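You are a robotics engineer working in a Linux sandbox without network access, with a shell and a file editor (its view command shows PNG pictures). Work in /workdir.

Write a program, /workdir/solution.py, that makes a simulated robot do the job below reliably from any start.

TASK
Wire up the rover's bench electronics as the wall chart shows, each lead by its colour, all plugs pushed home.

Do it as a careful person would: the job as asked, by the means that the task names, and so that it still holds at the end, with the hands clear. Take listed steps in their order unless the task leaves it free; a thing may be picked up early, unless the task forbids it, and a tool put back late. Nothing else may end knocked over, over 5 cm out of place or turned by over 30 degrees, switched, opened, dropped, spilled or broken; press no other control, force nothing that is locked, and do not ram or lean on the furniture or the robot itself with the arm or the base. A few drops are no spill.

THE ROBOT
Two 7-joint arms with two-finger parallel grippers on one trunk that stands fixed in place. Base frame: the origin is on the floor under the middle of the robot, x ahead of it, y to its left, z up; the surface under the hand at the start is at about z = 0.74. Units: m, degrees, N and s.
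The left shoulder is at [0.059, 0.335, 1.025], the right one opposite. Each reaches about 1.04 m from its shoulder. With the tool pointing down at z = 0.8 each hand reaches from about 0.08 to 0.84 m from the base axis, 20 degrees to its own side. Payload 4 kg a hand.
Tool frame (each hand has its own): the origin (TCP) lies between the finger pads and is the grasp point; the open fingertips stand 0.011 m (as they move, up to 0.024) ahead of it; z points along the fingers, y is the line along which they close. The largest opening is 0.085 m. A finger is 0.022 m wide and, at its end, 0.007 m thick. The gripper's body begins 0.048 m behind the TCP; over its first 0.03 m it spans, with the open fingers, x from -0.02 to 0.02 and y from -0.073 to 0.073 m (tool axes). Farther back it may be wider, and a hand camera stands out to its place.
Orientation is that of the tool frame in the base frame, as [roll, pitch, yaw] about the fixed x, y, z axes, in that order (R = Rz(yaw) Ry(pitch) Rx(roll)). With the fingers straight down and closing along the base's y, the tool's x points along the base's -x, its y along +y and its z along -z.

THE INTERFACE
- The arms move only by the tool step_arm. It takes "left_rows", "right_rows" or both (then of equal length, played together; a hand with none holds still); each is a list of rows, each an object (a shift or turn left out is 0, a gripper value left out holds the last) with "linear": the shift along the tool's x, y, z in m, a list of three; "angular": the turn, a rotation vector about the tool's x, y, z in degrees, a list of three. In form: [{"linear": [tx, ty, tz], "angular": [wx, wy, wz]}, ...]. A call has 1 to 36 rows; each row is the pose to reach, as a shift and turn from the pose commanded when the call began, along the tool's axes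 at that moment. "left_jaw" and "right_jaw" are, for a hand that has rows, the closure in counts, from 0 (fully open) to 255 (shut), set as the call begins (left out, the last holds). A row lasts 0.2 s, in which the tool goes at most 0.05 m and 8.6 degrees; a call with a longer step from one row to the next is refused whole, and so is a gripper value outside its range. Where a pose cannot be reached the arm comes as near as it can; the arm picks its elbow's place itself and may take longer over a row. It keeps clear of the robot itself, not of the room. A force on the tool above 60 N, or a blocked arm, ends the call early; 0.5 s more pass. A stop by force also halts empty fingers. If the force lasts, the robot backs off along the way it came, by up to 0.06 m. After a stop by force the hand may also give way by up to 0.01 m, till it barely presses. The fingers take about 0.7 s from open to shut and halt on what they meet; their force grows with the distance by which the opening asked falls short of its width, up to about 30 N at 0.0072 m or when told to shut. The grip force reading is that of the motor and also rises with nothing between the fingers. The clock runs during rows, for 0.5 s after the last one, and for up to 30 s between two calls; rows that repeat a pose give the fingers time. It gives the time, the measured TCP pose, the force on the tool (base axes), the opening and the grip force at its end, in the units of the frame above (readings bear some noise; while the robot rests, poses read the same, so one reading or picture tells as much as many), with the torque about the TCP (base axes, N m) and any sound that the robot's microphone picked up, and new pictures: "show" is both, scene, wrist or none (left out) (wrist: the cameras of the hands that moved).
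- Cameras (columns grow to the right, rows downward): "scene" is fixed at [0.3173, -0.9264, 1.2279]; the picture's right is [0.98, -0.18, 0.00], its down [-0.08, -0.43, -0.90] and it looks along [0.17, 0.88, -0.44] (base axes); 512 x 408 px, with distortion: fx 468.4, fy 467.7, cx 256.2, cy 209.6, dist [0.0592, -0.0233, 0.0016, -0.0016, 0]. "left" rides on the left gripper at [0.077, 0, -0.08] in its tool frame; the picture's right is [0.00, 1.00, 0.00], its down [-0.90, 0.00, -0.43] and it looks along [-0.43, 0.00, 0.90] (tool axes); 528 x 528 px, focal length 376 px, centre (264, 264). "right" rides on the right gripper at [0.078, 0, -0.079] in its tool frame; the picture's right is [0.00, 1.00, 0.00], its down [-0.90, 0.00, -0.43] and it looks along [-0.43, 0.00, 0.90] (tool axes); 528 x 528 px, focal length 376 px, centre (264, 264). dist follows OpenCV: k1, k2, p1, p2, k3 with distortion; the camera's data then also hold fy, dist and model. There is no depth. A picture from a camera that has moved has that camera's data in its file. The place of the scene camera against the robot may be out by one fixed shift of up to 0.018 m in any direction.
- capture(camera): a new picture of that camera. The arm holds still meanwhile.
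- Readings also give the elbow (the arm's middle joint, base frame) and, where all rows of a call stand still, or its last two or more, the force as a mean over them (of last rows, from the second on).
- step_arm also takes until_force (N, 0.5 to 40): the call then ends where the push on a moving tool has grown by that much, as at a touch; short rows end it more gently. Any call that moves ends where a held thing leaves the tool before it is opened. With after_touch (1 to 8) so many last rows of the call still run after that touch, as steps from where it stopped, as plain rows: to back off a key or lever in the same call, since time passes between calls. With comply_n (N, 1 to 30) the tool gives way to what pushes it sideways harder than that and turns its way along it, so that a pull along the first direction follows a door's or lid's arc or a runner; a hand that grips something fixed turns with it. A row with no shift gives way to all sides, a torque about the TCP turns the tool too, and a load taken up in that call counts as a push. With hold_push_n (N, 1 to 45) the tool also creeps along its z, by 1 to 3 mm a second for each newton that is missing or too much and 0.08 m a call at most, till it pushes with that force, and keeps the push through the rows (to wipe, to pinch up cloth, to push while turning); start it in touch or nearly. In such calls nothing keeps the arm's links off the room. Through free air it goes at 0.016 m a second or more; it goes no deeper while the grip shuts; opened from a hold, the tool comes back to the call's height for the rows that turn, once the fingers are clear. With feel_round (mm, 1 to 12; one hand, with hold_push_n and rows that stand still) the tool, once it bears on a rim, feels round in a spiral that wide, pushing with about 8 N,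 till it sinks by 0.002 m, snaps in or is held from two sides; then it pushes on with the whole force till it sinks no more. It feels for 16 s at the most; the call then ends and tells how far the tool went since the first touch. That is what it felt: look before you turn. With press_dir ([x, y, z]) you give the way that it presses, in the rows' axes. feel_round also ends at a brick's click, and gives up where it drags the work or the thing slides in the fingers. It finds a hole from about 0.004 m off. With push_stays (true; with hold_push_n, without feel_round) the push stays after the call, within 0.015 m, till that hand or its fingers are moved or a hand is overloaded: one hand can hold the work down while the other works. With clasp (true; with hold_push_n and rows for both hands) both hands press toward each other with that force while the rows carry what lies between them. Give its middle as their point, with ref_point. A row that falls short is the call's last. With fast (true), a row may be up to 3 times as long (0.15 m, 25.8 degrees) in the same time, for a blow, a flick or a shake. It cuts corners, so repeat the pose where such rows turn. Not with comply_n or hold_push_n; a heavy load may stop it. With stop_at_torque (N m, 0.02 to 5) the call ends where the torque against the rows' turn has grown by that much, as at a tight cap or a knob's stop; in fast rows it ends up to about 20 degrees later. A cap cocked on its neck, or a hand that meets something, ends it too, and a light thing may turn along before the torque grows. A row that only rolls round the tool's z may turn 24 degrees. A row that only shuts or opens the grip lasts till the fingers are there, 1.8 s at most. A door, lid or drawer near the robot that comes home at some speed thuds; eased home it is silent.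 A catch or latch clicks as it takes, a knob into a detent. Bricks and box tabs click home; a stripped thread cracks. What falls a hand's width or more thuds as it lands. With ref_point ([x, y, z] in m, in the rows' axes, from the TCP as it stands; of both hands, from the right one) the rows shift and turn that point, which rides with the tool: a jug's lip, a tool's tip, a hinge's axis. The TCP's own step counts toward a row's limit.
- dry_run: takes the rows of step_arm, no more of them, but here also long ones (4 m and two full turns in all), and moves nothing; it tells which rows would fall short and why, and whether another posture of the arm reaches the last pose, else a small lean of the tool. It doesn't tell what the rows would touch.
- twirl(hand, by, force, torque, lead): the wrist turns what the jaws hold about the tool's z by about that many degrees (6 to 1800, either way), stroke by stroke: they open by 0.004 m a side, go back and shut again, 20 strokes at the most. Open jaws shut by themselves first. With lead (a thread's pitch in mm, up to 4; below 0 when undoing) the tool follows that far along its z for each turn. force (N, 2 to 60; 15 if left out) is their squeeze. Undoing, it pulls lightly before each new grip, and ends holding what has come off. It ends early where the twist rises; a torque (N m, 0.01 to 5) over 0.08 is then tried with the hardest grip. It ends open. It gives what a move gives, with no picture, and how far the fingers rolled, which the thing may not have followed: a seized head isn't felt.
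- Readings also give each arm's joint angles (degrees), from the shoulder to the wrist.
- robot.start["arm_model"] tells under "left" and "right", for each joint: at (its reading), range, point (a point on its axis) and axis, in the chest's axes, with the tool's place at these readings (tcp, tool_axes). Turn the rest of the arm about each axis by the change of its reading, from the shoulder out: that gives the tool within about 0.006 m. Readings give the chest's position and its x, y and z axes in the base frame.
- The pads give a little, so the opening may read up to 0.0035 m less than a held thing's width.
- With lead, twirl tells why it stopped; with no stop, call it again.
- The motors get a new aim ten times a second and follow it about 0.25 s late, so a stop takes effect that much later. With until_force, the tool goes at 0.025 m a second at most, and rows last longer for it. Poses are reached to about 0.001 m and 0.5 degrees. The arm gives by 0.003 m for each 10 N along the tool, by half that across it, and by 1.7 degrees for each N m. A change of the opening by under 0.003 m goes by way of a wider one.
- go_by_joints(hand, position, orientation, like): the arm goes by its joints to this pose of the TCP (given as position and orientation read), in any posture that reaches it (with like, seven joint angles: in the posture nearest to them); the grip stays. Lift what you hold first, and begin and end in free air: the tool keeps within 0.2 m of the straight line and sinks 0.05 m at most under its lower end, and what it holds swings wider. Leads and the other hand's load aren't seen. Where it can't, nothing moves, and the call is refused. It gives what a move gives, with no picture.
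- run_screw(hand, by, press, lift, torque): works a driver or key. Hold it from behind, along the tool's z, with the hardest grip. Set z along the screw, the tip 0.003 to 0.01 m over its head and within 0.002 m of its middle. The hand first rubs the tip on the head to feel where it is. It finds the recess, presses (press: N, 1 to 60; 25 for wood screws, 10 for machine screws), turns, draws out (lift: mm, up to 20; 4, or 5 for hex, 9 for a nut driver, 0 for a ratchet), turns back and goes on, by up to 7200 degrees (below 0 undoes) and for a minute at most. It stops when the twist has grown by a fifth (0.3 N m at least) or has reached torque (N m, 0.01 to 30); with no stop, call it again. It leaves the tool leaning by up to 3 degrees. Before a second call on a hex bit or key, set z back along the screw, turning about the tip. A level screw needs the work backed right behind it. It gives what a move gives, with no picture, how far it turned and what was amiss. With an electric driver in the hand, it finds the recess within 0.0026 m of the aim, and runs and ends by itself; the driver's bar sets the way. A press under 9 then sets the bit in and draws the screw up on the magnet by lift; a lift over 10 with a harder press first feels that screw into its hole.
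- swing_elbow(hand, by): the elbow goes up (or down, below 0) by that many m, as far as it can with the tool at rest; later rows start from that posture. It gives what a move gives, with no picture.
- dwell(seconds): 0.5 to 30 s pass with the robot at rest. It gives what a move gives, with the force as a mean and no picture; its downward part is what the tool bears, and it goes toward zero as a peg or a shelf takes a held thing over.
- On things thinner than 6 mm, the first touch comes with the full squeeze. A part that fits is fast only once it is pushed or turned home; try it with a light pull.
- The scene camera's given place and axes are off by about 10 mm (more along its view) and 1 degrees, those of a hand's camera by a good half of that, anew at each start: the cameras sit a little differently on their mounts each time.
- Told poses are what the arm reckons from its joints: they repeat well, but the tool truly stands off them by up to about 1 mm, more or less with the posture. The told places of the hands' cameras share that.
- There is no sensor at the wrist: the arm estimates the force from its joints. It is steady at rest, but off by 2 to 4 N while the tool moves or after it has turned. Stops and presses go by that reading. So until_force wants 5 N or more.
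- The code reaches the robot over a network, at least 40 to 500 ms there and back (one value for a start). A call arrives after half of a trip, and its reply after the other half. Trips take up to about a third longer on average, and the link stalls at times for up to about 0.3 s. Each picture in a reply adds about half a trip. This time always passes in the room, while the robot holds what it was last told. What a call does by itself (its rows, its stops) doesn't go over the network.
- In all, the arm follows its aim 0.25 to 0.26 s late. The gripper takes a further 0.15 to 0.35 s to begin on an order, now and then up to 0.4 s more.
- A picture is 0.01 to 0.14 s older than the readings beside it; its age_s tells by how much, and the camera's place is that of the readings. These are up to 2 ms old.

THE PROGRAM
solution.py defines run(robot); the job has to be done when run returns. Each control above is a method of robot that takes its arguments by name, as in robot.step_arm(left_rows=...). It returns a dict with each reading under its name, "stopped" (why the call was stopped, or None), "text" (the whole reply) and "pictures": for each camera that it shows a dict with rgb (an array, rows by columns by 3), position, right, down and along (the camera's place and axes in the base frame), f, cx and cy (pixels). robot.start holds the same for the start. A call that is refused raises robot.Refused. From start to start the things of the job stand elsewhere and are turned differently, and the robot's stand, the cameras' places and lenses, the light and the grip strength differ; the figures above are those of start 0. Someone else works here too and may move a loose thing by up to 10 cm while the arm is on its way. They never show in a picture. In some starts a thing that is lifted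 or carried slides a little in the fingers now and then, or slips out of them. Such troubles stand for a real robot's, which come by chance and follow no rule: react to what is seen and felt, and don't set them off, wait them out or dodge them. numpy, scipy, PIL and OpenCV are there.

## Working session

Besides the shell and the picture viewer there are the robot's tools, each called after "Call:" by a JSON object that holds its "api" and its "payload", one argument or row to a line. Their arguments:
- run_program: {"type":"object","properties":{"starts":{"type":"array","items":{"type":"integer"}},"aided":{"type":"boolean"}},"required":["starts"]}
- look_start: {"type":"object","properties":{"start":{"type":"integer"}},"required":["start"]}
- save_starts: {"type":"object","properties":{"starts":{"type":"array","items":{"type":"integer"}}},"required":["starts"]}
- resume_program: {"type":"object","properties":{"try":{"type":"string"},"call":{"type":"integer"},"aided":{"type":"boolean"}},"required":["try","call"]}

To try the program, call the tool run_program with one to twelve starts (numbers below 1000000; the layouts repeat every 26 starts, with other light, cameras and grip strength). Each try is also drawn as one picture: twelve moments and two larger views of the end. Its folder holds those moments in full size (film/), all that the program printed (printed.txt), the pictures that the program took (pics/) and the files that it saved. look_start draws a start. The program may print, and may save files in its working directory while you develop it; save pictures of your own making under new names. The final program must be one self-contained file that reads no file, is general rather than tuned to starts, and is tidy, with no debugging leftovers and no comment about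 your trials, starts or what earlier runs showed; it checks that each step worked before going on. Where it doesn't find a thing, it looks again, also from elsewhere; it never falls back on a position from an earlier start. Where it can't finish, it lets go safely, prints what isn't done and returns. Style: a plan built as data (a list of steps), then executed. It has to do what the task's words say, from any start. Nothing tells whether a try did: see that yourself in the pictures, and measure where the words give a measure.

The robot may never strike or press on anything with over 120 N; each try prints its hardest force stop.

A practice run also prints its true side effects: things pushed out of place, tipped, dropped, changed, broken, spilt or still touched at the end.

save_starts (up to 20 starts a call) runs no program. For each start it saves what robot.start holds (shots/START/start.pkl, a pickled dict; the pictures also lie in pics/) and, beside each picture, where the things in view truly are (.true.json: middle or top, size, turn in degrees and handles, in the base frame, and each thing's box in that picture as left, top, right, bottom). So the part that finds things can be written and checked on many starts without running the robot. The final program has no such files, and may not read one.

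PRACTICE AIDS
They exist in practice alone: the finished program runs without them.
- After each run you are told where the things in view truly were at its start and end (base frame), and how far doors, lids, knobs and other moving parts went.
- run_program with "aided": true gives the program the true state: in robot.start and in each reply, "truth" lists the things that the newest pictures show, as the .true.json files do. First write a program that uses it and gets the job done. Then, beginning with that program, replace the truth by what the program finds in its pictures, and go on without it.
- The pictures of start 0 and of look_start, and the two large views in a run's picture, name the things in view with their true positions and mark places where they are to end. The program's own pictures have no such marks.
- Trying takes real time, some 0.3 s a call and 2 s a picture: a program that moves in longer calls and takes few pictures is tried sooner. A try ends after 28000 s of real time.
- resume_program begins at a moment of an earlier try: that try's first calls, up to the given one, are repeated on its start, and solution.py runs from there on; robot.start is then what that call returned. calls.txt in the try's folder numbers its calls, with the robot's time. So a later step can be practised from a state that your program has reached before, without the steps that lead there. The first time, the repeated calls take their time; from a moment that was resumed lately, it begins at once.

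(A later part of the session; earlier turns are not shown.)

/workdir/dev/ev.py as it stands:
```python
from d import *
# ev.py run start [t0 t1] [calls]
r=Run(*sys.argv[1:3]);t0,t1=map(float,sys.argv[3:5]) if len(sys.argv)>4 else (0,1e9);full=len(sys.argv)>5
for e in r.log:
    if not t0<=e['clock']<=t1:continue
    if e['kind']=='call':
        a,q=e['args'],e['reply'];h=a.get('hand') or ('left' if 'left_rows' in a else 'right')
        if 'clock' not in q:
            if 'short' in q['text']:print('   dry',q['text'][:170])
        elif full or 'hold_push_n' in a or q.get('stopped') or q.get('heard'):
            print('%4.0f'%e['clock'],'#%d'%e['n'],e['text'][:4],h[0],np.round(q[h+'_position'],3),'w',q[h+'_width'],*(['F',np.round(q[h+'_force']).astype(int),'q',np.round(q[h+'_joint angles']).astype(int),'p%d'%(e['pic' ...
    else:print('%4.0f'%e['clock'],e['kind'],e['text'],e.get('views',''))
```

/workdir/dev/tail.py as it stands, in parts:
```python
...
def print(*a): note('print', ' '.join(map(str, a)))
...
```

```bash
cd /workdir && sed -n 830,1235p solution.py
```

```text
        return reply

    def move(self, paths, stride=0.045, **options):
        """Take each arm through its list of poses; gives the last reply."""
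        steps = {arm: subdivided([arm.pose] + poses, stride, 7.6) for arm, poses in paths.items()}
        count = max(map(len, steps.values())) + ("show" in options)
        steps = {arm: poses + poses[-1:] * (count - len(poses)) for arm, poses in steps.items()}
        origins, show = {arm: arm.pose for arm in paths}, options.pop("show", "none")
        for first in range(0, count, 36):
            rows = {arm.hand + "_rows": as_rows(origins[arm], poses[first:first + 36])
                    for arm, poses in steps.items()}
            reply = self.call("step_arm", **rows, **options,
                              show=show if first + 36 >= count else "none")
            if reply["stopped"]:
                break
            origins = {arm: poses[first:first + 36][-1] for arm, poses in steps.items()}
        return reply


def as_rows(origin, poses):
    """Rows for step_arm, with turns that run on smoothly past half a revolution."""
    rows, last = [], np.zeros(3)
    for position, rotation in poses:
        turn = np.degrees(turn_of(origin[1].T @ rotation))
        last = turn - 360 * unit(turn) if turn @ last < -90 ** 2 else turn
        shift = (position - origin[0]) @ origin[1]
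        rows.append({"linear": shift.tolist(), "angular": last.tolist()})
    return rows


class Arm:
    def __init__(self, link, hand):
        self.link, self.hand = link, hand
        self.chain = Chain(link.robot.start, hand)
        self.mount, self.gains = np.zeros(6), np.ones(3)
        self.random = np.random.default_rng(0)

    def reading(self, name):
        return np.array(self.link.readings[f"{self.hand}_{name}"])

    @property
    def pose(self):
        rotation = Rotation.from_euler("xyz", self.reading("orientation"), degrees=True)
        return self.reading("position"), rotation.as_matrix()

    @property
    def posture(self):
        return np.radians(self.reading("joint angles"))

    @property
    def opening(self):
        return float(self.reading("width"))

    def jaw(self, opening):
        """The argument of step_arm that asks for this opening."""
        return {self.hand + "_jaw": int(np.clip(255 - 3000 * opening, 0, 255))}

    def feel(self, poses, **options):
        """Go through the poses as far as the hand gets."""
        return self.link.move({self: poses}, **options)

    def follow(self, poses, **options):
        """Go through the poses, and check that the hand got there."""
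        for way in (poses, poses[-1:]):
            reply = self.feel(way, **options)
            miss = apart(self.pose, poses[-1])
            if reply["stopped"] or miss > 0.06:
                break
            if miss < 0.008:
                return reply
        raise Setback(reply["stopped"] or f"the {self.hand} hand fell short")

    def creep(self, pose):
        """Go gently to the pose; whether nothing was in the way."""
        for _ in range(2):
            self.feel([pose], until_force=8)
            if np.linalg.norm(self.pose[0] - pose[0]) < 0.004:
                return True
        return False

    def press_down(self, force):
        """Press what is held straight down, feeling round for its hole."""
        self.feel([self.pose] * 10, hold_push_n=force, feel_round=5,
                  press_dir=(-Z @ self.pose[1]).tolist())

    def set_opening(self, opening):
        self.feel([self.pose], **self.jaw(opening))

    def view_from(self, poses, **options):
        reply = self.follow(poses, show="wrist", **options)
        return View(reply["pictures"][self.hand], self.mount, self.gains)

    def view(self):
        reply = self.link.call("capture", camera=self.hand)
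        return View(reply["pictures"][self.hand], self.mount, self.gains)

    def can_follow(self, poses):
        reply = self.link.call("dry_run", **{self.hand + "_rows": as_rows(self.pose, poses[:36])})
        return "fall short" not in reply["text"]

    def approach(self, poses, bench):
        """How to get to the first pose, fit to follow the rest: (effort, function) or None."""
        boxes, cables = bench.obstacles(), bench.travel_obstacles()
        for spin in (1, -1):
            way = blend(self.pose, poses[0], spin)
            spare = self.chain.margins(self.posture[None], [self.pose] + way + poses, boxes)
            if spare > 14 and hand_clearance(way, MAX_OPENING, cables) > 0:
                return 0, partial(self.follow, way)
        seeds = self.random.uniform(self.chain.low, self.chain.high, (150, 7))
        seeds[:, 1] = abs(seeds[:, 1])
        seeds *= [0.45, 0.5, 0.55, 0.8, 0.8, 0.8, 0.8]
        seeds[:50, [0, 2]] += self.random.uniform(-1.2, 1.2, (50, 1))
        postures, miss, _ = self.chain.solve(seeds, poses[0], 20)
        postures = postures[miss < 0.001]
        if not len(postures):
            return None
        spare = self.chain.margins(postures, poses, boxes)
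        flips = postures[:, 5] * self.posture[5] < 0
        effort = (0.1 * (20 - spare).clip(0) + FLIP_EFFORT * flips + 100 * (spare < 7)
                  + 0.1 * abs(postures - self.posture).max(1)
                  + 0.05 * abs(postures[:, [0, 2]]).sum(1))
        if spare.max() < 7:
            return None
        return effort.min(), partial(self.swing_to, postures[effort.argmin()], cables)

    def swing_to(self, goal, boxes):
        """Go by the joints to about this posture, drawing the arm in if it needs the room."""
        def gap(route):
            legs = zip([self.posture] + route, route)
            sweep = np.vstack([np.linspace(*leg, 20)[1:] for leg in legs])
            positions, rotations, points, _ = self.chain.forward(sweep)
            return min(hand_clearance(zip(positions, rotations), MAX_OPENING, boxes), 0.03,
                       box_distance(points[:, 3:6], boxes).min() - LINK_RADIUS)

        for spread in np.radians(np.linspace(0, 12, 10)):
            jitter = self.random.uniform([-1, -0.5, -1, 0, -1, 0, -1], [1, 0, 1, 0, 1, 0, 1])
            end = goal + spread * jitter / 2
            routes = [[end]]
            for drawn_in in self.random.normal(np.radians(DRAWN_IN), spread * np.tile([2, 0.5], 2)):
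                first, last = np.r_[drawn_in, self.posture[4:]], np.r_[drawn_in, end[4:]]
                routes += [[first, end], [last, end], [(first + last) / 2, end], [first, last, end]]
            route = max(routes, key=lambda route: gap(route) - 0.003 * len(route))
            if spread and gap(route) < 0:
                continue
            with suppress(Refusal):
                for posture in route:
                    self.turn_joints(posture)
                return
        raise Setback(f"the {self.hand} arm finds no way")

    def turn_joints(self, goal):
        """One straight move of the joints, in as many calls as keep the tool near a line."""
        sweep = np.linspace(self.posture, goal, 13)
        if abs(sweep[0] - goal).max() < 0.01:
            return
        positions, rotations, _, _ = self.chain.forward(sweep)
        stray = np.linalg.norm(positions - np.linspace(positions[0], positions[-1], 13), axis=1)
        if stray.max() > 0.16 or positions[:, 2].min() < positions[[0, -1], 2].min() - 0.035:
            self.turn_joints(sweep[6])
            self.turn_joints(goal)
            return
        angles = Rotation.from_matrix(rotations[-1]).as_euler("xyz", degrees=True)
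        reply = self.link.call("go_by_joints", hand=self.hand, position=positions[-1].tolist(),
                               orientation=angles.tolist(), like=np.degrees(goal).tolist())
        if reply["stopped"]:
            raise Setback(reply["stopped"])

    def park(self, bench):
        goal = np.r_[np.radians(DRAWN_IN[0]), self.posture[4:]]
        goal[0] = np.radians(25) * SIDE[self.hand] * self.chain.axes[0, 2]
        if abs(goal - self.posture).max() > 0.2:
            self.swing_to(goal, bench.travel_obstacles())


# ---------------------------------------------------------------- planning one plug's move

SEAT_YAWS = {BARREL: (0, -20, 20, -40, 40), USB: (0,)}


def seat_pose(plug, grip, socket, yaw, row_yaw):
    """Where the tool stands, heading about for yaw, when the plug that it grips is home."""
    held = grip[1].T @ plug.rotation
    rotation = tool_rotation(yaw, 70, 180)
    rotation = turned(swing(rotation @ held[:, 2], -Z)) @ rotation
    if plug.shape is USB:
        rotation = about(Z, 90 - (heading(rotation @ held[:, 1]) - row_yaw) % 180) @ rotation
    return socket.position - rotation @ grip[1].T @ (plug.position - grip[0]), rotation


def drawn_back(seat, back, up, droop):
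    """A pose short of the seat and above it, with the fingers drooping by some degrees."""
    ahead = unit(seat[1][:, 2] * [1, 1, 0])
    return seat[0] - back * ahead + up * Z, about(np.cross(Z, ahead), droop) @ seat[1]


def overhead(pose):
    """At the height for travel, with the fingers up to 20 degrees nearer to upright."""
    over = swing(pose[1][:, 2], -Z)
    return (np.r_[pose[0][:2], max(TRAVEL_Z, pose[0][2])],
            turned(over / max(1, np.linalg.norm(over) / np.radians(20))) @ pose[1])


def way_in(seat):
    return [drawn_back(seat, 0.06, 0.06, 30), drawn_back(seat, 0.015, 0.035, 5)]


def way_out(seat):
    return [drawn_back(seat, 0.028, 0.012, 3), drawn_back(seat, 0.075, 0.05, 30),
            overhead(drawn_back(seat, 0.15, 0, 30))]


@dataclass(frozen=True, eq=False)
class Move:
    """One way to take a plug into a socket or, failing that, to a better place on the mat."""
    arm: Arm
    plug: Plug
    goal: Socket | Plug
    slant: float  # of the fingers toward the plug's tip
    yaw: float = 0  # of the tool at the socket
    spin: int = 0
    flip: float = 0  # 180 puts the camera over the plug's tip instead of over its cable
    back: float = 0.005  # from the plug's front face to the fingers
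    gap: float = 0.0015  # from the mat to the fingers
    opening: float = 0.032

    @cached_property
    def squared(self):
        """The plug once the pads have rolled it square; they meet a tipped USB plug half way."""
        plug = self.plug
        tipped = plug.shape is USB and abs(plug.roll) > 15 and not plug.on_edge
        return replace(plug, rotation=lying(plug.yaw, plug.dip, plug.roll / 2 if tipped else 0))

    @cached_property
    def grip(self):
        sine, cosine = np.sin(np.radians(self.slant)), np.cos(np.radians(self.slant))
        over, behind = FINGER_TIP * cosine - 0.007, FINGER_TIP * sine + FINGER_HALF * cosine
        position = self.squared.place(-over * X - (behind + self.back) * Z)
        rotation = self.squared.rotation @ about(Y, 90 - self.slant) @ about(Z, self.flip)
        tips = position + CUBE * [FINGER_HALF, self.opening / 2 + 0.007, FINGER_TIP] @ rotation.T
        return position + Z * max(0, TABLE_Z + self.gap - tips[:, 2].min()), rotation

    @property
    def hover(self):
        return shifted(self.grip, 0.045 * Z)

    @property
    def strain(self):
        """How awkwardly the hand stands at the socket."""
        return (abs(self.slant - 20) / 25 + abs(self.yaw) / 80
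                - SIDE[self.arm.hand] * self.goal.position[1])

    def entry(self):
        return [overhead(self.grip), shifted(self.grip, 0.11 * Z)]

    def release(self, bench):
        if isinstance(self.goal, Socket):
            return seat_pose(self.squared, self.grip, self.goal, self.yaw, bench.yaw)
        turn = self.goal.rotation @ self.squared.rotation.T
        pose = self.goal.position + turn @ (self.grip[0] - self.plug.position), turn @ self.grip[1]
        return shifted(pose, Z * max(0, 0.002 - hand_clearance([pose], 0.028, bench.obstacles())))

    def carry(self, bench):
        """From the grip to the pose at which the plug is looked at, or let down."""
        lifted, release = shifted(self.grip, 0.07 * Z), self.release(bench)
        near = way_in(release)[0] if isinstance(self.goal, Socket) else shifted(release, 0.05 * Z)
        return [lifted] + blend(lifted, near, self.spin)

    def poses(self, bench):
        release = self.release(bench)
        if isinstance(self.goal, Socket):
            finish = way_in(release)[1:] + [release] + way_out(release)
        else:
            finish = [release, overhead(release)]
        return self.entry() + [self.grip] + self.carry(bench) + finish

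    def is_clear(self, bench, boxes):
        poses = self.poses(bench)
        return self.arm.chain.spans(poses) and hand_clearance(poses, 0.024, boxes) > 0.001


class Replug(Move):
    """Takes a plug out of its socket and back in.

    If the lead's other end is loose, it is lifted on the way and laid down on the open mat.
    """

    @property
    def squared(self):
        return self.plug

    def entry(self):
        return way_out(self.grip)[::-1]

    def carry(self, bench):
        stations = [(0, up, 0) for up in (0.004, 0.008, 0.012, 0.02)] + [(0.015, 0.035, 5)]
        if any(socket is not self.goal for socket in bench.of(self.plug.colour, False)):
            stations += [(0.1, 0.06, 30), (0.14, 0.32, 45), (0.32, 0.32, 65), (0.3, 0.18, 60)]
        return [drawn_back(self.grip, *station) for station in stations] + way_in(self.grip)[:1]


def insertions(arms, plugs, bench):
    """The ways to get one of a lead's loose plugs into a socket, with their costs.

    The first plug turns toward the second and goes to the socket on that side. The second
    then stays on the open mat, and the lead ends up without a curl.
    """
    sockets = bench.of(plugs[0].colour, False)
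    middle = np.mean([plug.middle for plug in plugs], 0)
    for arm, plug, socket, slant, yaw, spin in product(
            arms, plugs, sockets, (20, 12, 30, 6), SEAT_YAWS[plugs[0].shape], (1, -1)):
        if plug.on_edge or plug.balked:
            continue
        move = Move(arm, plug, socket, slant, yaw, spin)
        cost = move.strain + abs(twist(move.grip[1], move.release(bench)[1], spin)) / np.pi
        if len(plugs) == 2:
            on_left = np.cross(plug.rotation[:, 2], plug.middle - middle)[2] > 0
            cost += 4 * (on_left != (spin > 0)) + 2 * (on_left == (socket is sockets[0]))
            cost += 5 * (middle[0] - plug.middle[0])
        yield cost, move


def clearings(plug, others, bench):
    """Poses on the open mat in which to lay a plug down afresh, with their costs.

    An arching cable rolls a USB plug onto its edge; drawn out straight, it lets it lie flat.
    """
    socket = bench.anchor(plug.colour)
    reach = STRAIGHT_REACH if plug.on_edge and socket.filled else SLACK_REACH
    roll = -55 * socket.spin * plug.on_edge
    for aside in (25, 45, 5, -15, -35):
        bearing = 180 + aside * socket.spin
        spot = np.r_[(socket.position + reach * about(Z, bearing) @ X)[:2], TABLE_Z + 0.013]
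        crowding = sum(max(0, 0.08 - np.linalg.norm(spot - other.middle)) for other in others)
        cost = abs(aside - 25) / (30 if plug.on_edge else 100) + 30 * crowding
        for yaw in (bearing + 15 * socket.spin if socket.filled else plug.yaw / 2, plug.yaw):
            goal = replace(plug, position=spot, rotation=lying(yaw, 0, roll))
            yield cost + (yaw == plug.yaw), goal


def relayings(arms, plugs, others, bench, attempt):
    """The ways to take one of a lead's loose plugs to a better place, with their costs."""
    for arm, plug in product(arms, plugs):
        for (cost, goal), slant, flip, back in product(
                clearings(plug, others, bench), (0, -20, 20, -40), (0, 180), (0.005, 0.018, 0.032)):
            cost += abs(slant) / 40 + flip / 300 + 60 * back - SIDE[arm.hand] * goal.position[1]
            cost += 0.2 * attempt * arm.random.random()
            yield cost, Move(arm, plug, goal, slant, flip=flip, back=back)


def easiest(options, bench):
    """Of (cost, arm, poses, what for), cheapest first: the best with the arm's effort counted.

    Gives what it is for, and the function that readies the arm; or None.
    """
    least, best = np.inf, None
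    for cost, arm, poses, purpose in islice(options, 16):
        if cost > least - 0.3:
            break
        effort, approach = arm.approach(poses, bench) or (np.inf, None)
        if cost + effort < least:
            least, best = cost + effort, (purpose, approach)
    return best


def choose_move(arms, plugs, others, bench, attempt):
    """The cheapest move that is clear and in reach, and the function that readies its arm.

    Only if there is none may the hand brush the arching cables.
    """
    @cache
    def neighbours(plug):
        return bench.obstacles([point - 0.008, point + 0.008] for other in others + plugs
                               if not other.is_at(plug) for point in other.along([-0.007, -0.022]))

    def clear(move, boxes):
        room = hand_clearance([move.grip, move.hover], move.opening, neighbours(move.plug))
        return room > 0.001 and move.is_clear(bench, boxes)

    kinds = [sorted(insertions(arms, plugs, bench), key=itemgetter(0)),
             sorted(relayings(arms, plugs, others, bench, attempt), key=itemgetter(0))]
    demands = [bench.obstacles(bench.arches()), bench.obstacles()]
    for boxes, ranked, opening in product(demands, kinds, (0.032, 0.024)):
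        moves = ((cost, replace(move, opening=opening)) for cost, move in ranked)
        best = easiest(((cost, move.arm, move.poses(bench), move)
                        for cost, move in moves if clear(move, boxes)), bench)
        if best:
            return best
    raise Setback(f"no {plugs[0].colour} plug can be gripped where it lies")


def choose_replug(arms, socket, bench):
    """The cheapest way to take hold of a plug that is in, and the function that readies its arm."""
    emptied = Bench([replace(s, filled=s.filled and s is not socket) for s in bench.sockets])
    options = []
    for arm, slant, yaw in product(arms, (20, 12, 30), SEAT_YAWS[socket.shape]):
        plug = Plug(socket.colour, socket.shape, socket.position, lying(180 + bench.yaw + yaw, 90))
        move = Replug(arm, plug, socket, slant, yaw, socket.spin)
        if move.is_clear(bench, emptied.obstacles()):
            options.append((4 * move.strain, arm, move.poses(bench), move))
    best = easiest(sorted(options, key=itemgetter(0)), bench)
    if not best:
        raise Setback(f"the {socket.colour} plug can't be gripped in its socket")
    return best


# ---------------------------------------------------------------- the job
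```

```bash
cd /workdir && sed -n 1235,1603p solution.py
```

```text
# ---------------------------------------------------------------- the job

class Job:
    def __init__(self, robot):
        self.link = Link(robot)
        self.left, self.right = self.arms = [Arm(self.link, hand) for hand in SIDE]
        self.working = None  # the arm that is out over the bench
        self.bench = None
        self.shots = []
        self.order = []  # of the leads, by colour
        self.carrying = None  # the move whose plug is between the fingers
        self.balked = []  # the plugs on which a grip has failed since the last good one
        self.last_seen = {}  # for each colour, where its loose plugs were last seen
        self.keep_shots(robot.start)

    # Finding out what is where.

    def keep_shots(self, reply):
        self.shots += [(arm.hand, reply["pictures"][arm.hand], arm.pose) for arm in self.arms]

    def views(self, shots):
        arms = {arm.hand: arm for arm in self.arms}
        return [View(picture, arms[hand].mount, arms[hand].gains) for hand, picture, _ in shots]

    def look_with_both(self, x, y, z, half_span, lean=0):
        paths = {arm: [(np.array([x, y + SIDE[arm.hand] * half_span, z]), tool_rotation(0, lean))]
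                 for arm in self.arms}
        self.keep_shots(self.link.move(paths, show="wrist"))

    def survey(self, attempt):
        """Find the sockets, and calibrate the cameras on them."""
        for y in (-0.15, 0.1):
            self.look_with_both(0.44 + 0.02 * attempt, y, 1.06, 0.24)
        places = np.array([socket.position for socket in calibrate(self.shots, 0)[1]])
        if not len(places):
            raise Setback("no sockets in sight")
        x, y = np.median(places[:, 0]), (places[0, 1] + places[-1, 1]) / 2
        for offset in np.linspace(0.23, -0.23, 5 + attempt):
            self.look_with_both(x - 0.06, y + offset, 0.9, 0.19, 15)
        mounts, sockets = calibrate(self.shots, 0.25)
        for arm in self.arms:
            arm.mount = mounts[arm.hand]
            own = [shot for shot in self.shots if shot[0] == arm.hand]
            arm.gains = white_balance(self.views(own), sockets)
        self.bench = Bench(sockets)
        if len(sockets) != 2 * len(COLOURS):
            raise Setback(f"{len(sockets)} sockets found")

    def scan_mat(self, attempt):
        bench = self.bench
        for offset in (-0.18, -0.06, 0.06, 0.18):
            self.look_with_both(bench.x - 0.24 + 0.02 * attempt, bench.y + offset, 1.05, 0.23)

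    def read_chart(self, attempt):
        bench = self.bench
        arm = self.take_out(self.left if bench.y > 0 else self.right)
        pose = np.array([bench.x - 0.22 - 0.02 * attempt, bench.y, 1.15]), tool_rotation(0, 45)
        wiring = sight_wiring(arm.view_from([pose]))
        if len(wiring) != len(bench.sockets):
            raise Setback("the chart can't be read")
        for socket, colour in zip(bench.sockets, wiring):
            socket.colour = colour
        if any(len({socket.shape for socket in bench.of(colour, False)}) > 1 for colour in wiring):
            raise Setback("the chart joins sockets of different kinds")

    def order_leads(self, attempt):
        """Note where the leads lie, and order them so that none is pulled from under another."""
        bench, views = self.bench, self.views(self.shots[-8:])
        covers, spans = Counter(), {}
        for view in views:
            masks = {name: view.mask(name) & ~bench.lookalikes(name, view) for name in COLOURS}
            for upper, lower in permutations(COLOURS, 2):
                covers[upper, lower] += lies_over(masks[upper], masks[lower])
        for colour in COLOURS:
            first, second = bench.of(colour, False)
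            spans[colour] = np.linalg.norm(first.position - second.position) + (first.shape is USB)
            self.last_seen[colour] = [plug.middle for plug in bench.loose_plugs(colour, views)]
        while spans:
            self.order.append(min(spans, key=lambda lower: spans[lower] + sum(
                max(0, covers[upper, lower] - covers[lower, upper]) for upper in spans)))
            del spans[self.order[-1]]

    def take_out(self, arm):
        """Make this the working arm; the other one gets out of its way."""
        for other in self.arms:
            if other is not arm:
                other.park(self.bench)
        self.working = arm
        return arm

    def look_at(self, spot, lean=0):
        """Two views from above, side by side."""
        arm = self.working
        if SIDE[arm.hand] * spot[1] < -0.04:
            arm = self.take_out(self.left if spot[1] > 0 else self.right)
        target = np.array([min(spot[0], self.bench.x - 0.06), spot[1], TABLE_Z])
        sides = (-0.06, 0.06) if arm.pose[0][1] < spot[1] else (0.06, -0.06)
        options, boxes = [], self.bench.obstacles()
        for more, roll in product((0, 18), range(0, 360, 60)):
            rotation = tool_rotation(0, lean + more, roll)
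            poses = [(target - 0.27 * rotation[:, 2] + side * Y, rotation) for side in sides]
            if arm.chain.spans(poses) and hand_clearance(poses, MAX_OPENING, boxes) > 0.015:
                cost = np.linalg.norm(turn_of(rotation.T @ arm.pose[1])) / 4
                options.append((cost, arm, poses, poses))
        poses, approach = easiest(sorted(options, key=itemgetter(0)), self.bench) or ([], None)
        if approach:
            approach()
        return [arm.view_from([pose], **arm.jaw(MAX_OPENING)) for pose in poses]

    def find_plugs(self, colour, attempt):
        """The lead's loose plugs and the views that show them; looks elsewhere if need be."""
        spots = self.last_seen[colour]
        if len(spots) == 2 and np.linalg.norm(spots[0] - spots[1]) < 0.15:
            spots = [np.mean(spots, 0)]
        spots = spots + [self.bench.middle(colour) + [x, y, 0] for x, y in SEARCH_SPOTS]
        aside = min(attempt, 1) * 0.04 * about(Z, 130 * attempt) @ X
        views = []
        for tried, spot in enumerate(spots):
            views += self.look_at(spot + aside)
            plugs = self.bench.loose_plugs(colour, views)
            if len(plugs) == len(self.bench.of(colour, False)) or plugs and tried >= 2:
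                self.last_seen[colour] = [plug.middle for plug in plugs]
                return plugs, views
        raise Setback(f"no loose {colour} plug in sight")

    # Handling a plug.

    def plug_in(self, colour, count, attempt):
        """See to it that count plugs of the lead are home."""
        bench, relaid = self.bench, 0
        if attempt in (2, 4) and len(bench.of(colour, True)) == 1 < count:
            self.replug(*bench.of(colour, True))
        while len(bench.of(colour, True)) < count:
            plugs, views = self.find_plugs(colour, attempt)
            if relaid > 2:
                raise Setback(f"the {colour} plug keeps lying awkwardly")
            move = self.reach_for(plugs, views, attempt + relaid)
            self.close_on(move)
            held = self.carry(move)
            goal = move.goal.position
            trailing = [plug.middle - goal for plug in plugs if not plug.is_at(move.plug)]
            self.last_seen[colour] = [goal + unit(way) * min(np.linalg.norm(way), 0.25)
                                      for way in trailing]
            if isinstance(move.goal, Socket):
                self.insert(move, held)
            else:
                self.lay_down(move)
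                relaid += 1
                if move.plug.on_edge:
                    bench.anchor(colour).spin *= -1  # the other way round, should it roll back

    def reach_for(self, plugs, views, attempt):
        """Choose a move and take the fingers over its plug; choose anew if that lies otherwise."""
        bench, colour = self.bench, plugs[0].colour
        others = [plug for other in self.order if other != colour and bench.of(other, False)
                  for plug in bench.loose_plugs(other, views)]
        plugs = [replace(plug, balked=any(map(plug.is_at, self.balked))) for plug in plugs]
        for _ in range(3):
            move, approach = choose_move(self.arms, plugs, others, bench, attempt)
            arm = self.take_out(move.arm)
            approach()
            views = views + [arm.view_from(move.entry()[1:], **arm.jaw(move.opening))]
            plug = self.look_closer(move.plug, views)
            if plug.on_edge == move.plug.on_edge:
                return self.aim(replace(move, plug=plug), views)
            plugs = [plug if other is move.plug else other for other in plugs]
            arm.follow([overhead(arm.pose)])
        raise Setback(f"it is unclear how the {colour} plug lies")

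    @staticmethod
    def look_closer(plug, views):
        plug = fit_loose(plug, views)
        if fit_plug(plug, views[-1:], PINNED).match < 0.3:
            raise Setback(f"the {plug.colour} plug is not where it was")
        return plug

    def aim(self, move, views):
        """Correct the move till the fingers hover right over the plug."""
        arm = move.arm
        for _ in range(3):
            views = views + [arm.view_from([move.hover])]
            plug = self.look_closer(move.plug, views)
            gap = 0.005 if cable_beside(plug, views[-1]) else Move.gap
            move = replace(move, plug=plug, gap=gap)
            if np.linalg.norm(arm.pose[0] - move.hover[0]) < 0.005:
                break
        if not arm.can_follow(move.poses(self.bench)[2:-1]):
            raise Setback(f"the {arm.hand} arm would fall short")
        return move

    def close_on(self, move):
        self.balked.append(move.plug)
        if not move.arm.creep(move.grip):
            raise Setback(f"something is in the way beside the {move.plug.colour} plug")
        move.arm.set_opening(0)

    def carry(self, move):
        """Check the grip and carry the plug; gives the plug as it should be held then."""
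        arm, plug = move.arm, move.squared
        if isinstance(move.goal, Socket):
            self.check_grip(arm, plug)
        elif arm.opening < 0.002:
            raise Setback(f"the fingers missed the {plug.colour} plug")
        self.carrying, self.balked, gripped = move, [], arm.pose
        by_edges = arm.opening > plug.shape.width + 0.002
        centring = (gripped[0] - plug.middle) @ plug.rotation[:, 1]
        arm.follow(move.carry(self.bench), stride=0.025)
        held = plug.nudged(np.r_[centring * Y, by_edges * np.pi / 4 * Z])
        return held.carried(gripped, arm.pose)

    @staticmethod
    def check_grip(arm, plug):
        widest = plug.shape.width + (0.001 if plug.shape is USB else 0.008)
        if not plug.shape.width - 0.002 < arm.opening < widest:
            raise Setback(f"the {plug.colour} plug is not properly between the fingers")

    def insert(self, move, held):
        """Line the plug up over its socket, press it in and let go."""
        arm, socket, bench = move.arm, move.goal, self.bench
        above = Z * (held.shape.tip + 0.004)
        self.check_grip(arm, held)
        held, seen_at = fit_held(replace(held, match=0), arm.view()), arm.pose
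        seat = seat_pose(held, seen_at, socket, move.yaw, bench.yaw)
        view = arm.view_from(way_in(seat)[1:] + [shifted(seat, above)], stride=0.015)
        held = fit_held(held.carried(seen_at, arm.pose), view)
        seat = seat_pose(held, arm.pose, socket, move.yaw, bench.yaw)
        arm.follow([shifted(seat, above)])
        self.check_grip(arm, held)
        if not self.press_home(arm, seat, socket):
            arm.follow([shifted(arm.pose, above)] + way_in(seat)[::-1], stride=0.012)
            raise Setback(f"the {held.colour} plug did not go home")
        socket.filled, socket.spin, self.carrying = True, move.spin, None
        self.leave_socket(arm)

    def press_home(self, arm, seat, socket):
        """Press the plug in, and rock it if it sticks; whether it snapped home."""
        latched = self.link.latched
        for rock in (0, 4, -8):
            if rock:
                position, rotation = arm.pose
                turn = about(rotation[:, 1], rock)
                arm.feel([(socket.position + turn @ (position - socket.position), turn @ rotation)])
            arm.press_down(24 if rock else 20)
            on_the_rim = arm.pose[0][2] > seat[0][2] + socket.shape.tip - 0.002
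            if self.link.latched > latched or on_the_rim:
                break
        return self.link.latched > latched

    @staticmethod
    def leave_socket(arm):
        arm.set_opening(0.03)
        arm.follow(way_out(arm.pose), stride=0.03)

    def lay_down(self, move):
        """From above its goal, set the plug down and rise clear of it."""
        arm, release = move.arm, move.release(self.bench)
        arm.feel([shifted(release, 0.02 * Z)], stride=0.02)
        arm.feel([release], until_force=6)
        self.carrying = None
        self.last_seen[move.plug.colour].append(move.goal.middle)
        self.let_go(arm)

    @staticmethod
    def let_go(arm):
        arm.set_opening(max(arm.opening, 0.027))
        back = shifted(arm.pose, -0.025 * arm.pose[1][:, 2])
        arm.feel([back, overhead(overhead(back))], stride=0.03)

    # Putting things right.

    def recover(self):
        """Put a plug that is still held back where it lay, and rise clear of the bench."""
        move, self.carrying = self.carrying, None
        if move and move.arm.opening > 0.002:
            arm, way = move.arm, move.carry(self.bench)
            nearest = np.argmin([apart(arm.pose, pose) for pose in way])
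            arm.feel([shifted(arm.pose, 0.02 * Z)] + way[nearest::-1], stride=0.02)
            self.lay_down(replace(move, goal=move.squared))
        for arm in self.arms:
            if arm.pose[0][2] < TRAVEL_Z - 0.03:
                self.let_go(arm)

    def replug(self, socket):
        """Put a plug in afresh; this also gets a loose other end out of an awkward place."""
        move, approach = choose_replug(self.arms, socket, self.bench)
        arm = self.take_out(move.arm)
        approach()
        arm.follow(move.entry(), stride=0.03, **arm.jaw(move.opening))
        self.close_on(move)
        socket.filled = False
        self.last_seen[socket.colour] = [socket.position - SLACK_REACH * about(Z, move.yaw) @ X]
        self.insert(move, self.carry(move))

    def secure(self, colour, attempt):
        """If a plug was heard to pop out, look for it; failing that, try the nearest plugs."""
        bench, link = self.bench, self.link
        if link.latched < len(bench.filled()):
            self.inspect(attempt)
        y = bench.middle(colour)[1]
        nearest = sorted(bench.filled(), key=lambda s: (s.colour != colour, abs(s.position[1] - y)))
        for socket in nearest:
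            if link.latched < len(bench.filled()):
                self.replug(socket)
        link.latched = len(bench.filled())

    def inspect(self, attempt):
        """Look along the row: a socket whose hole shows has no plug in it."""
        bench = self.bench
        for offset in np.array([0.27, 0, -0.27]) * SIDE[self.working.hand]:
            for view in self.look_at([bench.x, bench.y + offset], 10):
                for pixel, _ in sight_sockets(view):
                    for socket in bench.sockets:
                        if np.linalg.norm(view.project(socket.position) - pixel) < 5:
                            socket.filled = False

    def withdraw(self, attempt):
        for arm in self.arms:
            arm.park(self.bench)

    def report(self):
        missing = [socket.colour for socket in self.bench.sockets if not socket.filled]
        if missing:
            print(f"Not done: these plugs are not home: {', '.join(missing)}.")
        elif self.link.latched < len(self.bench.sockets):
            print("Not done: a plug was heard to pop out, and could not be put back.")
        else:
            print("All plugs are home.")


@dataclass(frozen=True)
class Step:
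    name: str
    action: Callable  # takes the number of the attempt, and raises Setback if it did not work
    tries: int = 3


def execute(plan, job):
    """Carry out the steps; whether all of them worked."""
    failed = False
    for step in plan:
        for attempt in range(step.tries):
            try:
                if attempt or failed:
                    job.recover()
                step.action(attempt)
                break
            except Setback as setback:
                print(f"{step.name}: {setback}")
        else:
            failed = True
    return not failed


def run(robot):
    job = Job(robot)
    preparation = [Step("find the sockets", job.survey), Step("look over the mat", job.scan_mat),
                   Step("read the chart", job.read_chart), Step("find the leads", job.order_leads)]
    if not all(execute([step], job) for step in preparation):
        print("Not done: no lead is plugged in.")
        return
    wiring = [step for colour in job.order for step in (
        Step(f"plug in one {colour} end", partial(job.plug_in, colour, 1), tries=5),
        Step(f"plug in the other {colour} end", partial(job.plug_in, colour, 2), tries=6),
        Step(f"secure the plugs near the {colour} lead", partial(job.secure, colour)))]
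    check = [Step("check the sockets", job.inspect)]
    clear = [Step("take the hands away", job.withdraw)]
    # A step with nothing left to do does nothing, so the later rounds only mend what came loose.
    execute(wiring + check + wiring + clear + wiring + clear, job)
    job.report()
```

```bash
cd /workdir && cat > /tmp/unused.py <<'E'
import ast,collections
src=open('solution.py').read()
t=ast.parse(src)
defs=[];loads=collections.Counter()
for n in ast.walk(t):
    if isinstance(n,ast.Name):
        if isinstance(n.ctx,ast.Load): loads[n.id]+=1
        else: defs.append((n.id,n.lineno))
    elif isinstance(n,ast.Attribute):
        if isinstance(n.ctx,ast.Load): loads[n.attr]+=1
        else: defs.append((n.attr,n.lineno))
    elif isinstance(n,(ast.FunctionDef,ast.ClassDef)): defs.append((n.name,n.lineno))
    elif isinstance(n,(ast.Import,ast.ImportFrom)):
        for a in n.names: defs.append((a.asname or a.name,n.lineno))
print(sorted({(d,l) for d,l in defs if not loads[d] and d!='_'}))
# unused locals / args per function
for f in ast.walk(t):
    if isinstance(f,ast.FunctionDef):
        L={n.id for n in ast.walk(f) if isinstance(n,ast.Name) and isinstance(n.ctx,ast.Load)}
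        S={n.id for n in ast.walk(f) if isinstance(n,ast.Name) and isinstance(n.ctx,ast.Store)}|{a.arg for a in f.args.args}
        u=S-L-{'_','self'}
        if u: print(f.name,u)
E
python3 /tmp/unused.py; ./py -W ignore dev/t32.py 20 | tail -40; ./py dev/ev.py 20 156 450 830 | head -120
```

```text
[('__init__', 201), ('__init__', 675), ('__init__', 762), ('__init__', 817), ('__init__', 861), ('__init__', 1238), ('wrapped', 124)]
order_leads {'attempt'}
inspect {'attempt'}
withdraw {'attempt'}

== 75 713 | y OK OK  | p OK OK  | r OK OK  | o OK OK  | b OK lay SLIP@518 lay OK  | g OK lay OK  | - All plugs are home.@713 
== 76 687 | y OK OK  | p OK OK  | r OK OK  | o OK OK  | b OK lay OK  | g OK lay OK  | - All plugs are home.@687 
== 77 706 | p OK OK  | r OK lay OK  | y OK OK  | o OK OK  | b OK lay OK  | g OK lay OK  | - All plugs are home.@706 
== 79 694 | p OK OK  | r OK OK  | o OK OK  | b OK lay NOGRIP@405 lay OK  | y OK OK  | g OK lay OK  | - All plugs are home.@694 
== 80 609 | y OK OK  | p OK OK  | r OK OK  | o OK OK  | b OK lay OK  | g OK lay OK  | - All plugs are home.@609 
== 81 685 | y OK OK  | p OK lay OK  | r OK OK  | o OK OK  | b OK lay OK  | g SLIP@549 OK lay OK  | - All plugs are home.@685 
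== 82 588 | - 10 sockets found@14  | y OK OK  | r OK OK  | o OK OK  | p OK OK  | b OK lay OK  | g OK OK  | - All plugs are home.@588 
== 83 660 | y OK OK  | p OK OK  | r OK OK  | o OK OK  | b OK lay OK  | g OK lay OK  | - All plugs are home.@660 
== 84 752 | y OK OK  | p OK OK  | r OK OK  | o OK OK  | b OK lay OK  | g OK OK  | - All plugs are home.@752 
== 85 662 | p OK OK  | r OK OK  | o OK OK  | b OK lay OK  | y OK OK  | g OK OK  | - All plugs are home.@662 
== 86 586 | y OK OK  | p OK OK  | o OK OK  | r OK OK  | b OK OK  | g OK NOGRIP@494 NOGRIP@498 REGRIP18@506 pop@506 OK OK  | - All plugs are home.@586 
== 156 1056 | p OK OK  | r OK OK  | y OK OK  | o OK OK  | b OK NOHOME@516 lay NOHOME@585 lay REGRIP18@620 pop@620 OK lay WIDTH@697 lay lay lay AWK@809 REGRIP18@828 pop@828 OK OK  | g OK lay OK  | - All plugs are home.@1056  465 found blue [ 0.472 -0.178  0.747] yaw 113 dip -0 roll -0 m 0.96 [80, 81]
 465 move right blue [ 0.472 -0.178  0.747] yaw 113 dip -0 roll -0 m 0.96 -> Socket [ 0.634 -0.395  0.786] slant 30 yaw 0 spin -1 open 0.032 flip 0 back 0.005 by swing_to 
 480 hover blue [ 0.475 -0.176  0.747] yaw 114 dip -0 roll -0 m 0.83 cable False [83]
 489 held shift [-0.7 -0.8 -0.3] turn [-0.  -1.6  0.5] m 0.80 [84]
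 492 held shift [ 0.4 -0.4 -0.5] turn [-0.  -0.5  0. ] m 0.87 [85]
 493 #184 step r [ 0.614 -0.396  0.81 ] w 0.018  it sank and bears again, or is held fro  [-0.0011, -0.0003, -0.0079]
 498 #186 step r [ 0.611 -0.396  0.807] w 0.018  it sank and bears again, or is held fro  [-0.0011, -0.0003, -0.0012]
 506 #188 step r [ 0.613 -0.396  0.809] w 0.018  it sank and bears again, or is held fro  [-0.0015, 0.0, -0.0014]
 516 print plug in the other blue end: the blue plug did not go home 
 528 laid blue [ 0.475 -0.176  0.747] yaw 114 dip -0 roll 0 m 0.83 
 532 found blue [ 0.482 -0.183  0.754] yaw 123 dip 25 roll -0 m 0.98 [86, 87]
 532 move right blue [ 0.482 -0.183  0.754] yaw 123 dip 25 roll -0 m 0.98 -> Socket [ 0.634 -0.395  0.786] slant 30 yaw 0 spin -1 open 0.032 flip 0 back 0.005 by swing_to 
 539 hover blue [ 0.482 -0.184  0.753] yaw 123 dip 23 roll -0 m 0.97 cable False [89]
 548 held shift [ 0.2 -0.6 -0.4] turn [-0.  -0.6  0.3] m 0.78 [90]
 550 held shift [-0.1 -0.3 -0.3] turn [-0.  -0.1 -0.1] m 0.81 [91]
 552 #208 step r [ 0.62  -0.395  0.81 ] w 0.018  it sank and bears again, or is held fro  [-0.0006, -0.0003, -0.0068]
 556 #210 step r [ 0.617 -0.394  0.808] w 0.018  it sank and bears again, or is held fro  [-0.0015, 0.0008, -0.0015]
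 575 #212 step r [ 0.619 -0.394  0.809] w 0.018  it sank and bears again, or is held fro  [-0.0012, 0.0004, -0.0006]
 585 print plug in the other blue end: the blue plug did not go home 
 597 laid blue [ 0.482 -0.184  0.753] yaw 123 dip 23 roll 0 m 0.97 
 597 move right blue [ 0.633 -0.26   0.793] yaw -180 dip 90 roll 0 m 0.00 -> Socket [ 0.633 -0.26   0.778] slant 20 yaw 0 spin -1 open 0.032 flip 0 back 0.005 by swing_to 
 620 regrip blue 0.0180 
 620 #225 step r [ 0.362 -0.261  0.959] w 0.018  pop
 631 held shift [-1.5 -0.7  1.1] turn [-0.1  1.9 -0.3] m 0.79 [92]
 634 held shift [ 0.4 -0.2  0.2] turn [-0.  -0.2 -0.1] m 0.85 [93]
 635 #230 step r [ 0.618 -0.259  0.801] w 0.018  it sank and bears again, or is held fro snap [-0.0013, 0.0007, -0.0068]
 654 found blue [ 0.389 -0.283  0.75 ] yaw 114 dip 4 roll 90 m 0.86 [94, 95]
 654 move right blue [ 0.389 -0.283  0.75 ] yaw 114 dip 4 roll 90 m 0.86 -> Plug [ 0.335 -0.233  0.753] slant 0 yaw 0 spin 0 open 0.032 flip 0 back 0.005 by follow 
 662 hover blue [ 0.391 -0.283  0.749] yaw 114 dip 1 roll 90 m 0.84 cable True [97]
 678 laid blue [ 0.349 -0.239  0.753] yaw 160 dip -0 roll 55 m 0.86 
 683 found blue [ 0.358 -0.234  0.757] yaw 144 dip 27 roll -34 m 0.87 [98, 99]
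 683 move right blue [ 0.358 -0.234  0.757] yaw 144 dip 27 roll -34 m 0.87 -> Socket [ 0.634 -0.395  0.786] slant 30 yaw 0 spin -1 open 0.032 flip 0 back 0.005 by swing_to 
 691 hover blue [ 0.359 -0.234  0.756] yaw 144 dip 23 roll -34 m 0.85 cable True [101]
 691 #254 step r [ 0.361 -0.24   0.777] w 0.0316  the force on the tool changed by as muc 
 697 print plug in the other blue end: the blue plug is not properly between the fingers 
 706 found blue [ 0.383 -0.212  0.75 ] yaw 103 dip 4 roll -90 m 0.90 [102, 103]
 706 move right blue [ 0.383 -0.212  0.75 ] yaw 103 dip 4 roll -90 m 0.90 -> Plug [ 0.362 -0.386  0.753] slant 0 yaw 0 spin 0 open 0.032 flip 0 back 0.005 by swing_to 
 730 hover blue [ 0.386 -0.213  0.749] yaw 102 dip 2 roll -90 m 0.82 cable True [105]
 747 laid blue [ 0.373 -0.377  0.753] yaw -140 dip -0 roll -55 m 0.90 
 752 found blue [ 0.368 -0.354  0.75 ] yaw 175 dip -1 roll 87 m 0.96 [106, 107]
 752 move right blue [ 0.368 -0.354  0.75 ] yaw 175 dip -1 roll 87 m 0.96 -> Plug [ 0.362 -0.133  0.753] slant 0 yaw 0 spin 0 open 0.032 flip 0 back 0.005 by follow 
 761 hover blue [ 0.369 -0.354  0.749] yaw 175 dip -0 roll -90 m 0.91 cable False [109]
 776 laid blue [ 0.373 -0.142  0.753] yaw 140 dip -0 roll 55 m 0.96 
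 781 found blue [ 0.371 -0.144  0.755] yaw 137 dip 16 roll -48 m 0.99 [110, 111]
 781 move right blue [ 0.371 -0.144  0.755] yaw 137 dip 16 roll -48 m 0.99 -> Plug [ 0.362 -0.386  0.753] slant 0 yaw 0 spin 0 open 0.032 flip 0 back 0.005 by follow 
 788 hover blue [ 0.372 -0.145  0.754] yaw 137 dip 15 roll -48 m 0.95 cable False [113]
 804 laid blue [ 0.373 -0.377  0.753] yaw -140 dip -0 roll -55 m 0.99 
 809 found blue [ 0.367 -0.365  0.751] yaw -176 dip -1 roll 90 m 0.93 [114, 115]
 809 print plug in the other blue end: the blue plug keeps lying awkwardly 
 809 move right blue [ 0.633 -0.26   0.793] yaw -180 dip 90 roll 0 m 0.00 -> Socket [ 0.633 -0.26   0.778] slant 20 yaw 0 spin -1 open 0.032 flip 0 back 0.005 by swing_to 
 828 regrip blue 0.0180 
 828 #310 step r [ 0.362 -0.259  0.96 ] w 0.018  pop
```

```bash
cd /workdir && ./py dev/ev.py 20 156 828 900 | head -40; cat dev/at.py; ls runs/ | tail -3; ls runs/020* | head -20
```

```text
 828 regrip blue 0.0180 
 828 #310 step r [ 0.362 -0.259  0.96 ] w 0.018  pop
 839 held shift [-1.8 -0.7  1.2] turn [-0.   2.   0.4] m 0.81 [116]
 841 held shift [ 0.  -0.3  0.2] turn [-0.  -0.4  0.1] m 0.83 [117]
 843 #315 step r [ 0.618 -0.26   0.8  ] w 0.018  it sank and bears again, or is held fro snap [-0.0016, 0.0013, -0.0132]
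 858 found blue [ 0.38  -0.249  0.749] yaw 163 dip 7 roll -2 m 0.98 [118, 119]
 858 move right blue [ 0.38  -0.249  0.749] yaw 163 dip 7 roll -2 m 0.98 -> Socket [ 0.634 -0.395  0.786] slant 20 yaw 0 spin -1 open 0.032 flip 0 back 0.005 by swing_to 
 865 hover blue [ 0.381 -0.25   0.749] yaw 163 dip 9 roll -0 m 0.95 cable False [121]
 874 held shift [ 0.2 -0.7 -0.5] turn [-0.   1.   0.7] m 0.73 [122]
 876 held shift [-0.  -0.3 -0.3] turn [ 0.   0.1 -0.1] m 0.81 [123]
 878 #331 step r [ 0.616 -0.394  0.805] w 0.018  it sank and bears again, or is held fro snap [-0.0015, 0.0023, -0.0123]
 896 found green [ 0.554 -0.393  0.747] yaw -47 dip 0 roll 0 m 0.98; green [ 0.49  -0.423  0.748] yaw -113 dip 0 roll -0 m 0.90 [124, 125]
 896 move right green [ 0.554 -0.393  0.747] yaw -47 dip 0 roll 0 m 0.98 -> Socket [ 0.635 -0.464  0.785] slant 20 yaw 0 spin 1 open 0.032 flip 0 back 0.005 by swing_to 
from d import *
# at.py run cols scale start:clock[,clock] ... : the last picture before that time, zoomed on the last fit
ims=[];RAD=float(sys.argv[3])
for a in sys.argv[4:]:
    st,ts=a.split(':');r=Run(sys.argv[1],st);B=r.bench()
    for t in map(float,ts.split(',')):
        e=[e for e in r.log if e['clock']<=t+.6 and e.get('plugs')][-1];pl=list(map(P,e['plugs']));i=e['views'][-1]
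        ims.append(draw(r.view(i),pl,300,RAD,txt=f'{st}@{t:.0f}:{i}'));print(st,t,e['kind'],e['text'],'dx %.3f'%(pl[0].middle[0]-B.x))
mont(ims,int(sys.argv[2]))
020_start84
020_start85
020_start86
runs/020_start156:
calls.txt
film
film.png
log.pkl
pics
printed.txt
solution.py

runs/020_start75:
calls.txt
film
film.png
log.pkl
pics
printed.txt
solution.py

runs/020_start76:
calls.txt
```

```bash
cd /workdir && ./py dev/at.py 20 3 0.035 156:489,492,548,550,874,876 && sed -n 182,192p runs/020_start156/calls.txt | cut -c1-250
```

```text
156 489.0 held shift [-0.7 -0.8 -0.3] turn [-0.  -1.6  0.5] m 0.80 dx -0.068
156 492.0 held shift [ 0.4 -0.4 -0.5] turn [-0.  -0.5  0. ] m 0.87 dx 0.002
156 548.0 held shift [ 0.2 -0.6 -0.4] turn [-0.  -0.6  0.3] m 0.78 dx -0.066
156 550.0 held shift [-0.1 -0.3 -0.3] turn [-0.  -0.1 -0.1] m 0.81 dx 0.000
156 874.0 held shift [ 0.2 -0.7 -0.5] turn [-0.   1.   0.7] m 0.73 dx -0.066
156 876.0 held shift [-0.  -0.3 -0.3] turn [ 0.   0.1 -0.1] m 0.81 dx 0.000
182 491.6 s step_arm
183 492.8 s step_arm
184 496.6 s step_arm
185 497.6 s step_arm
186 504.8 s step_arm
187 506.0 s step_arm
188 513.3 s step_arm
189 516.1 s step_arm
190 520.3 s step_arm
191 521.8 s step_arm
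192 523.3 s step_arm
```

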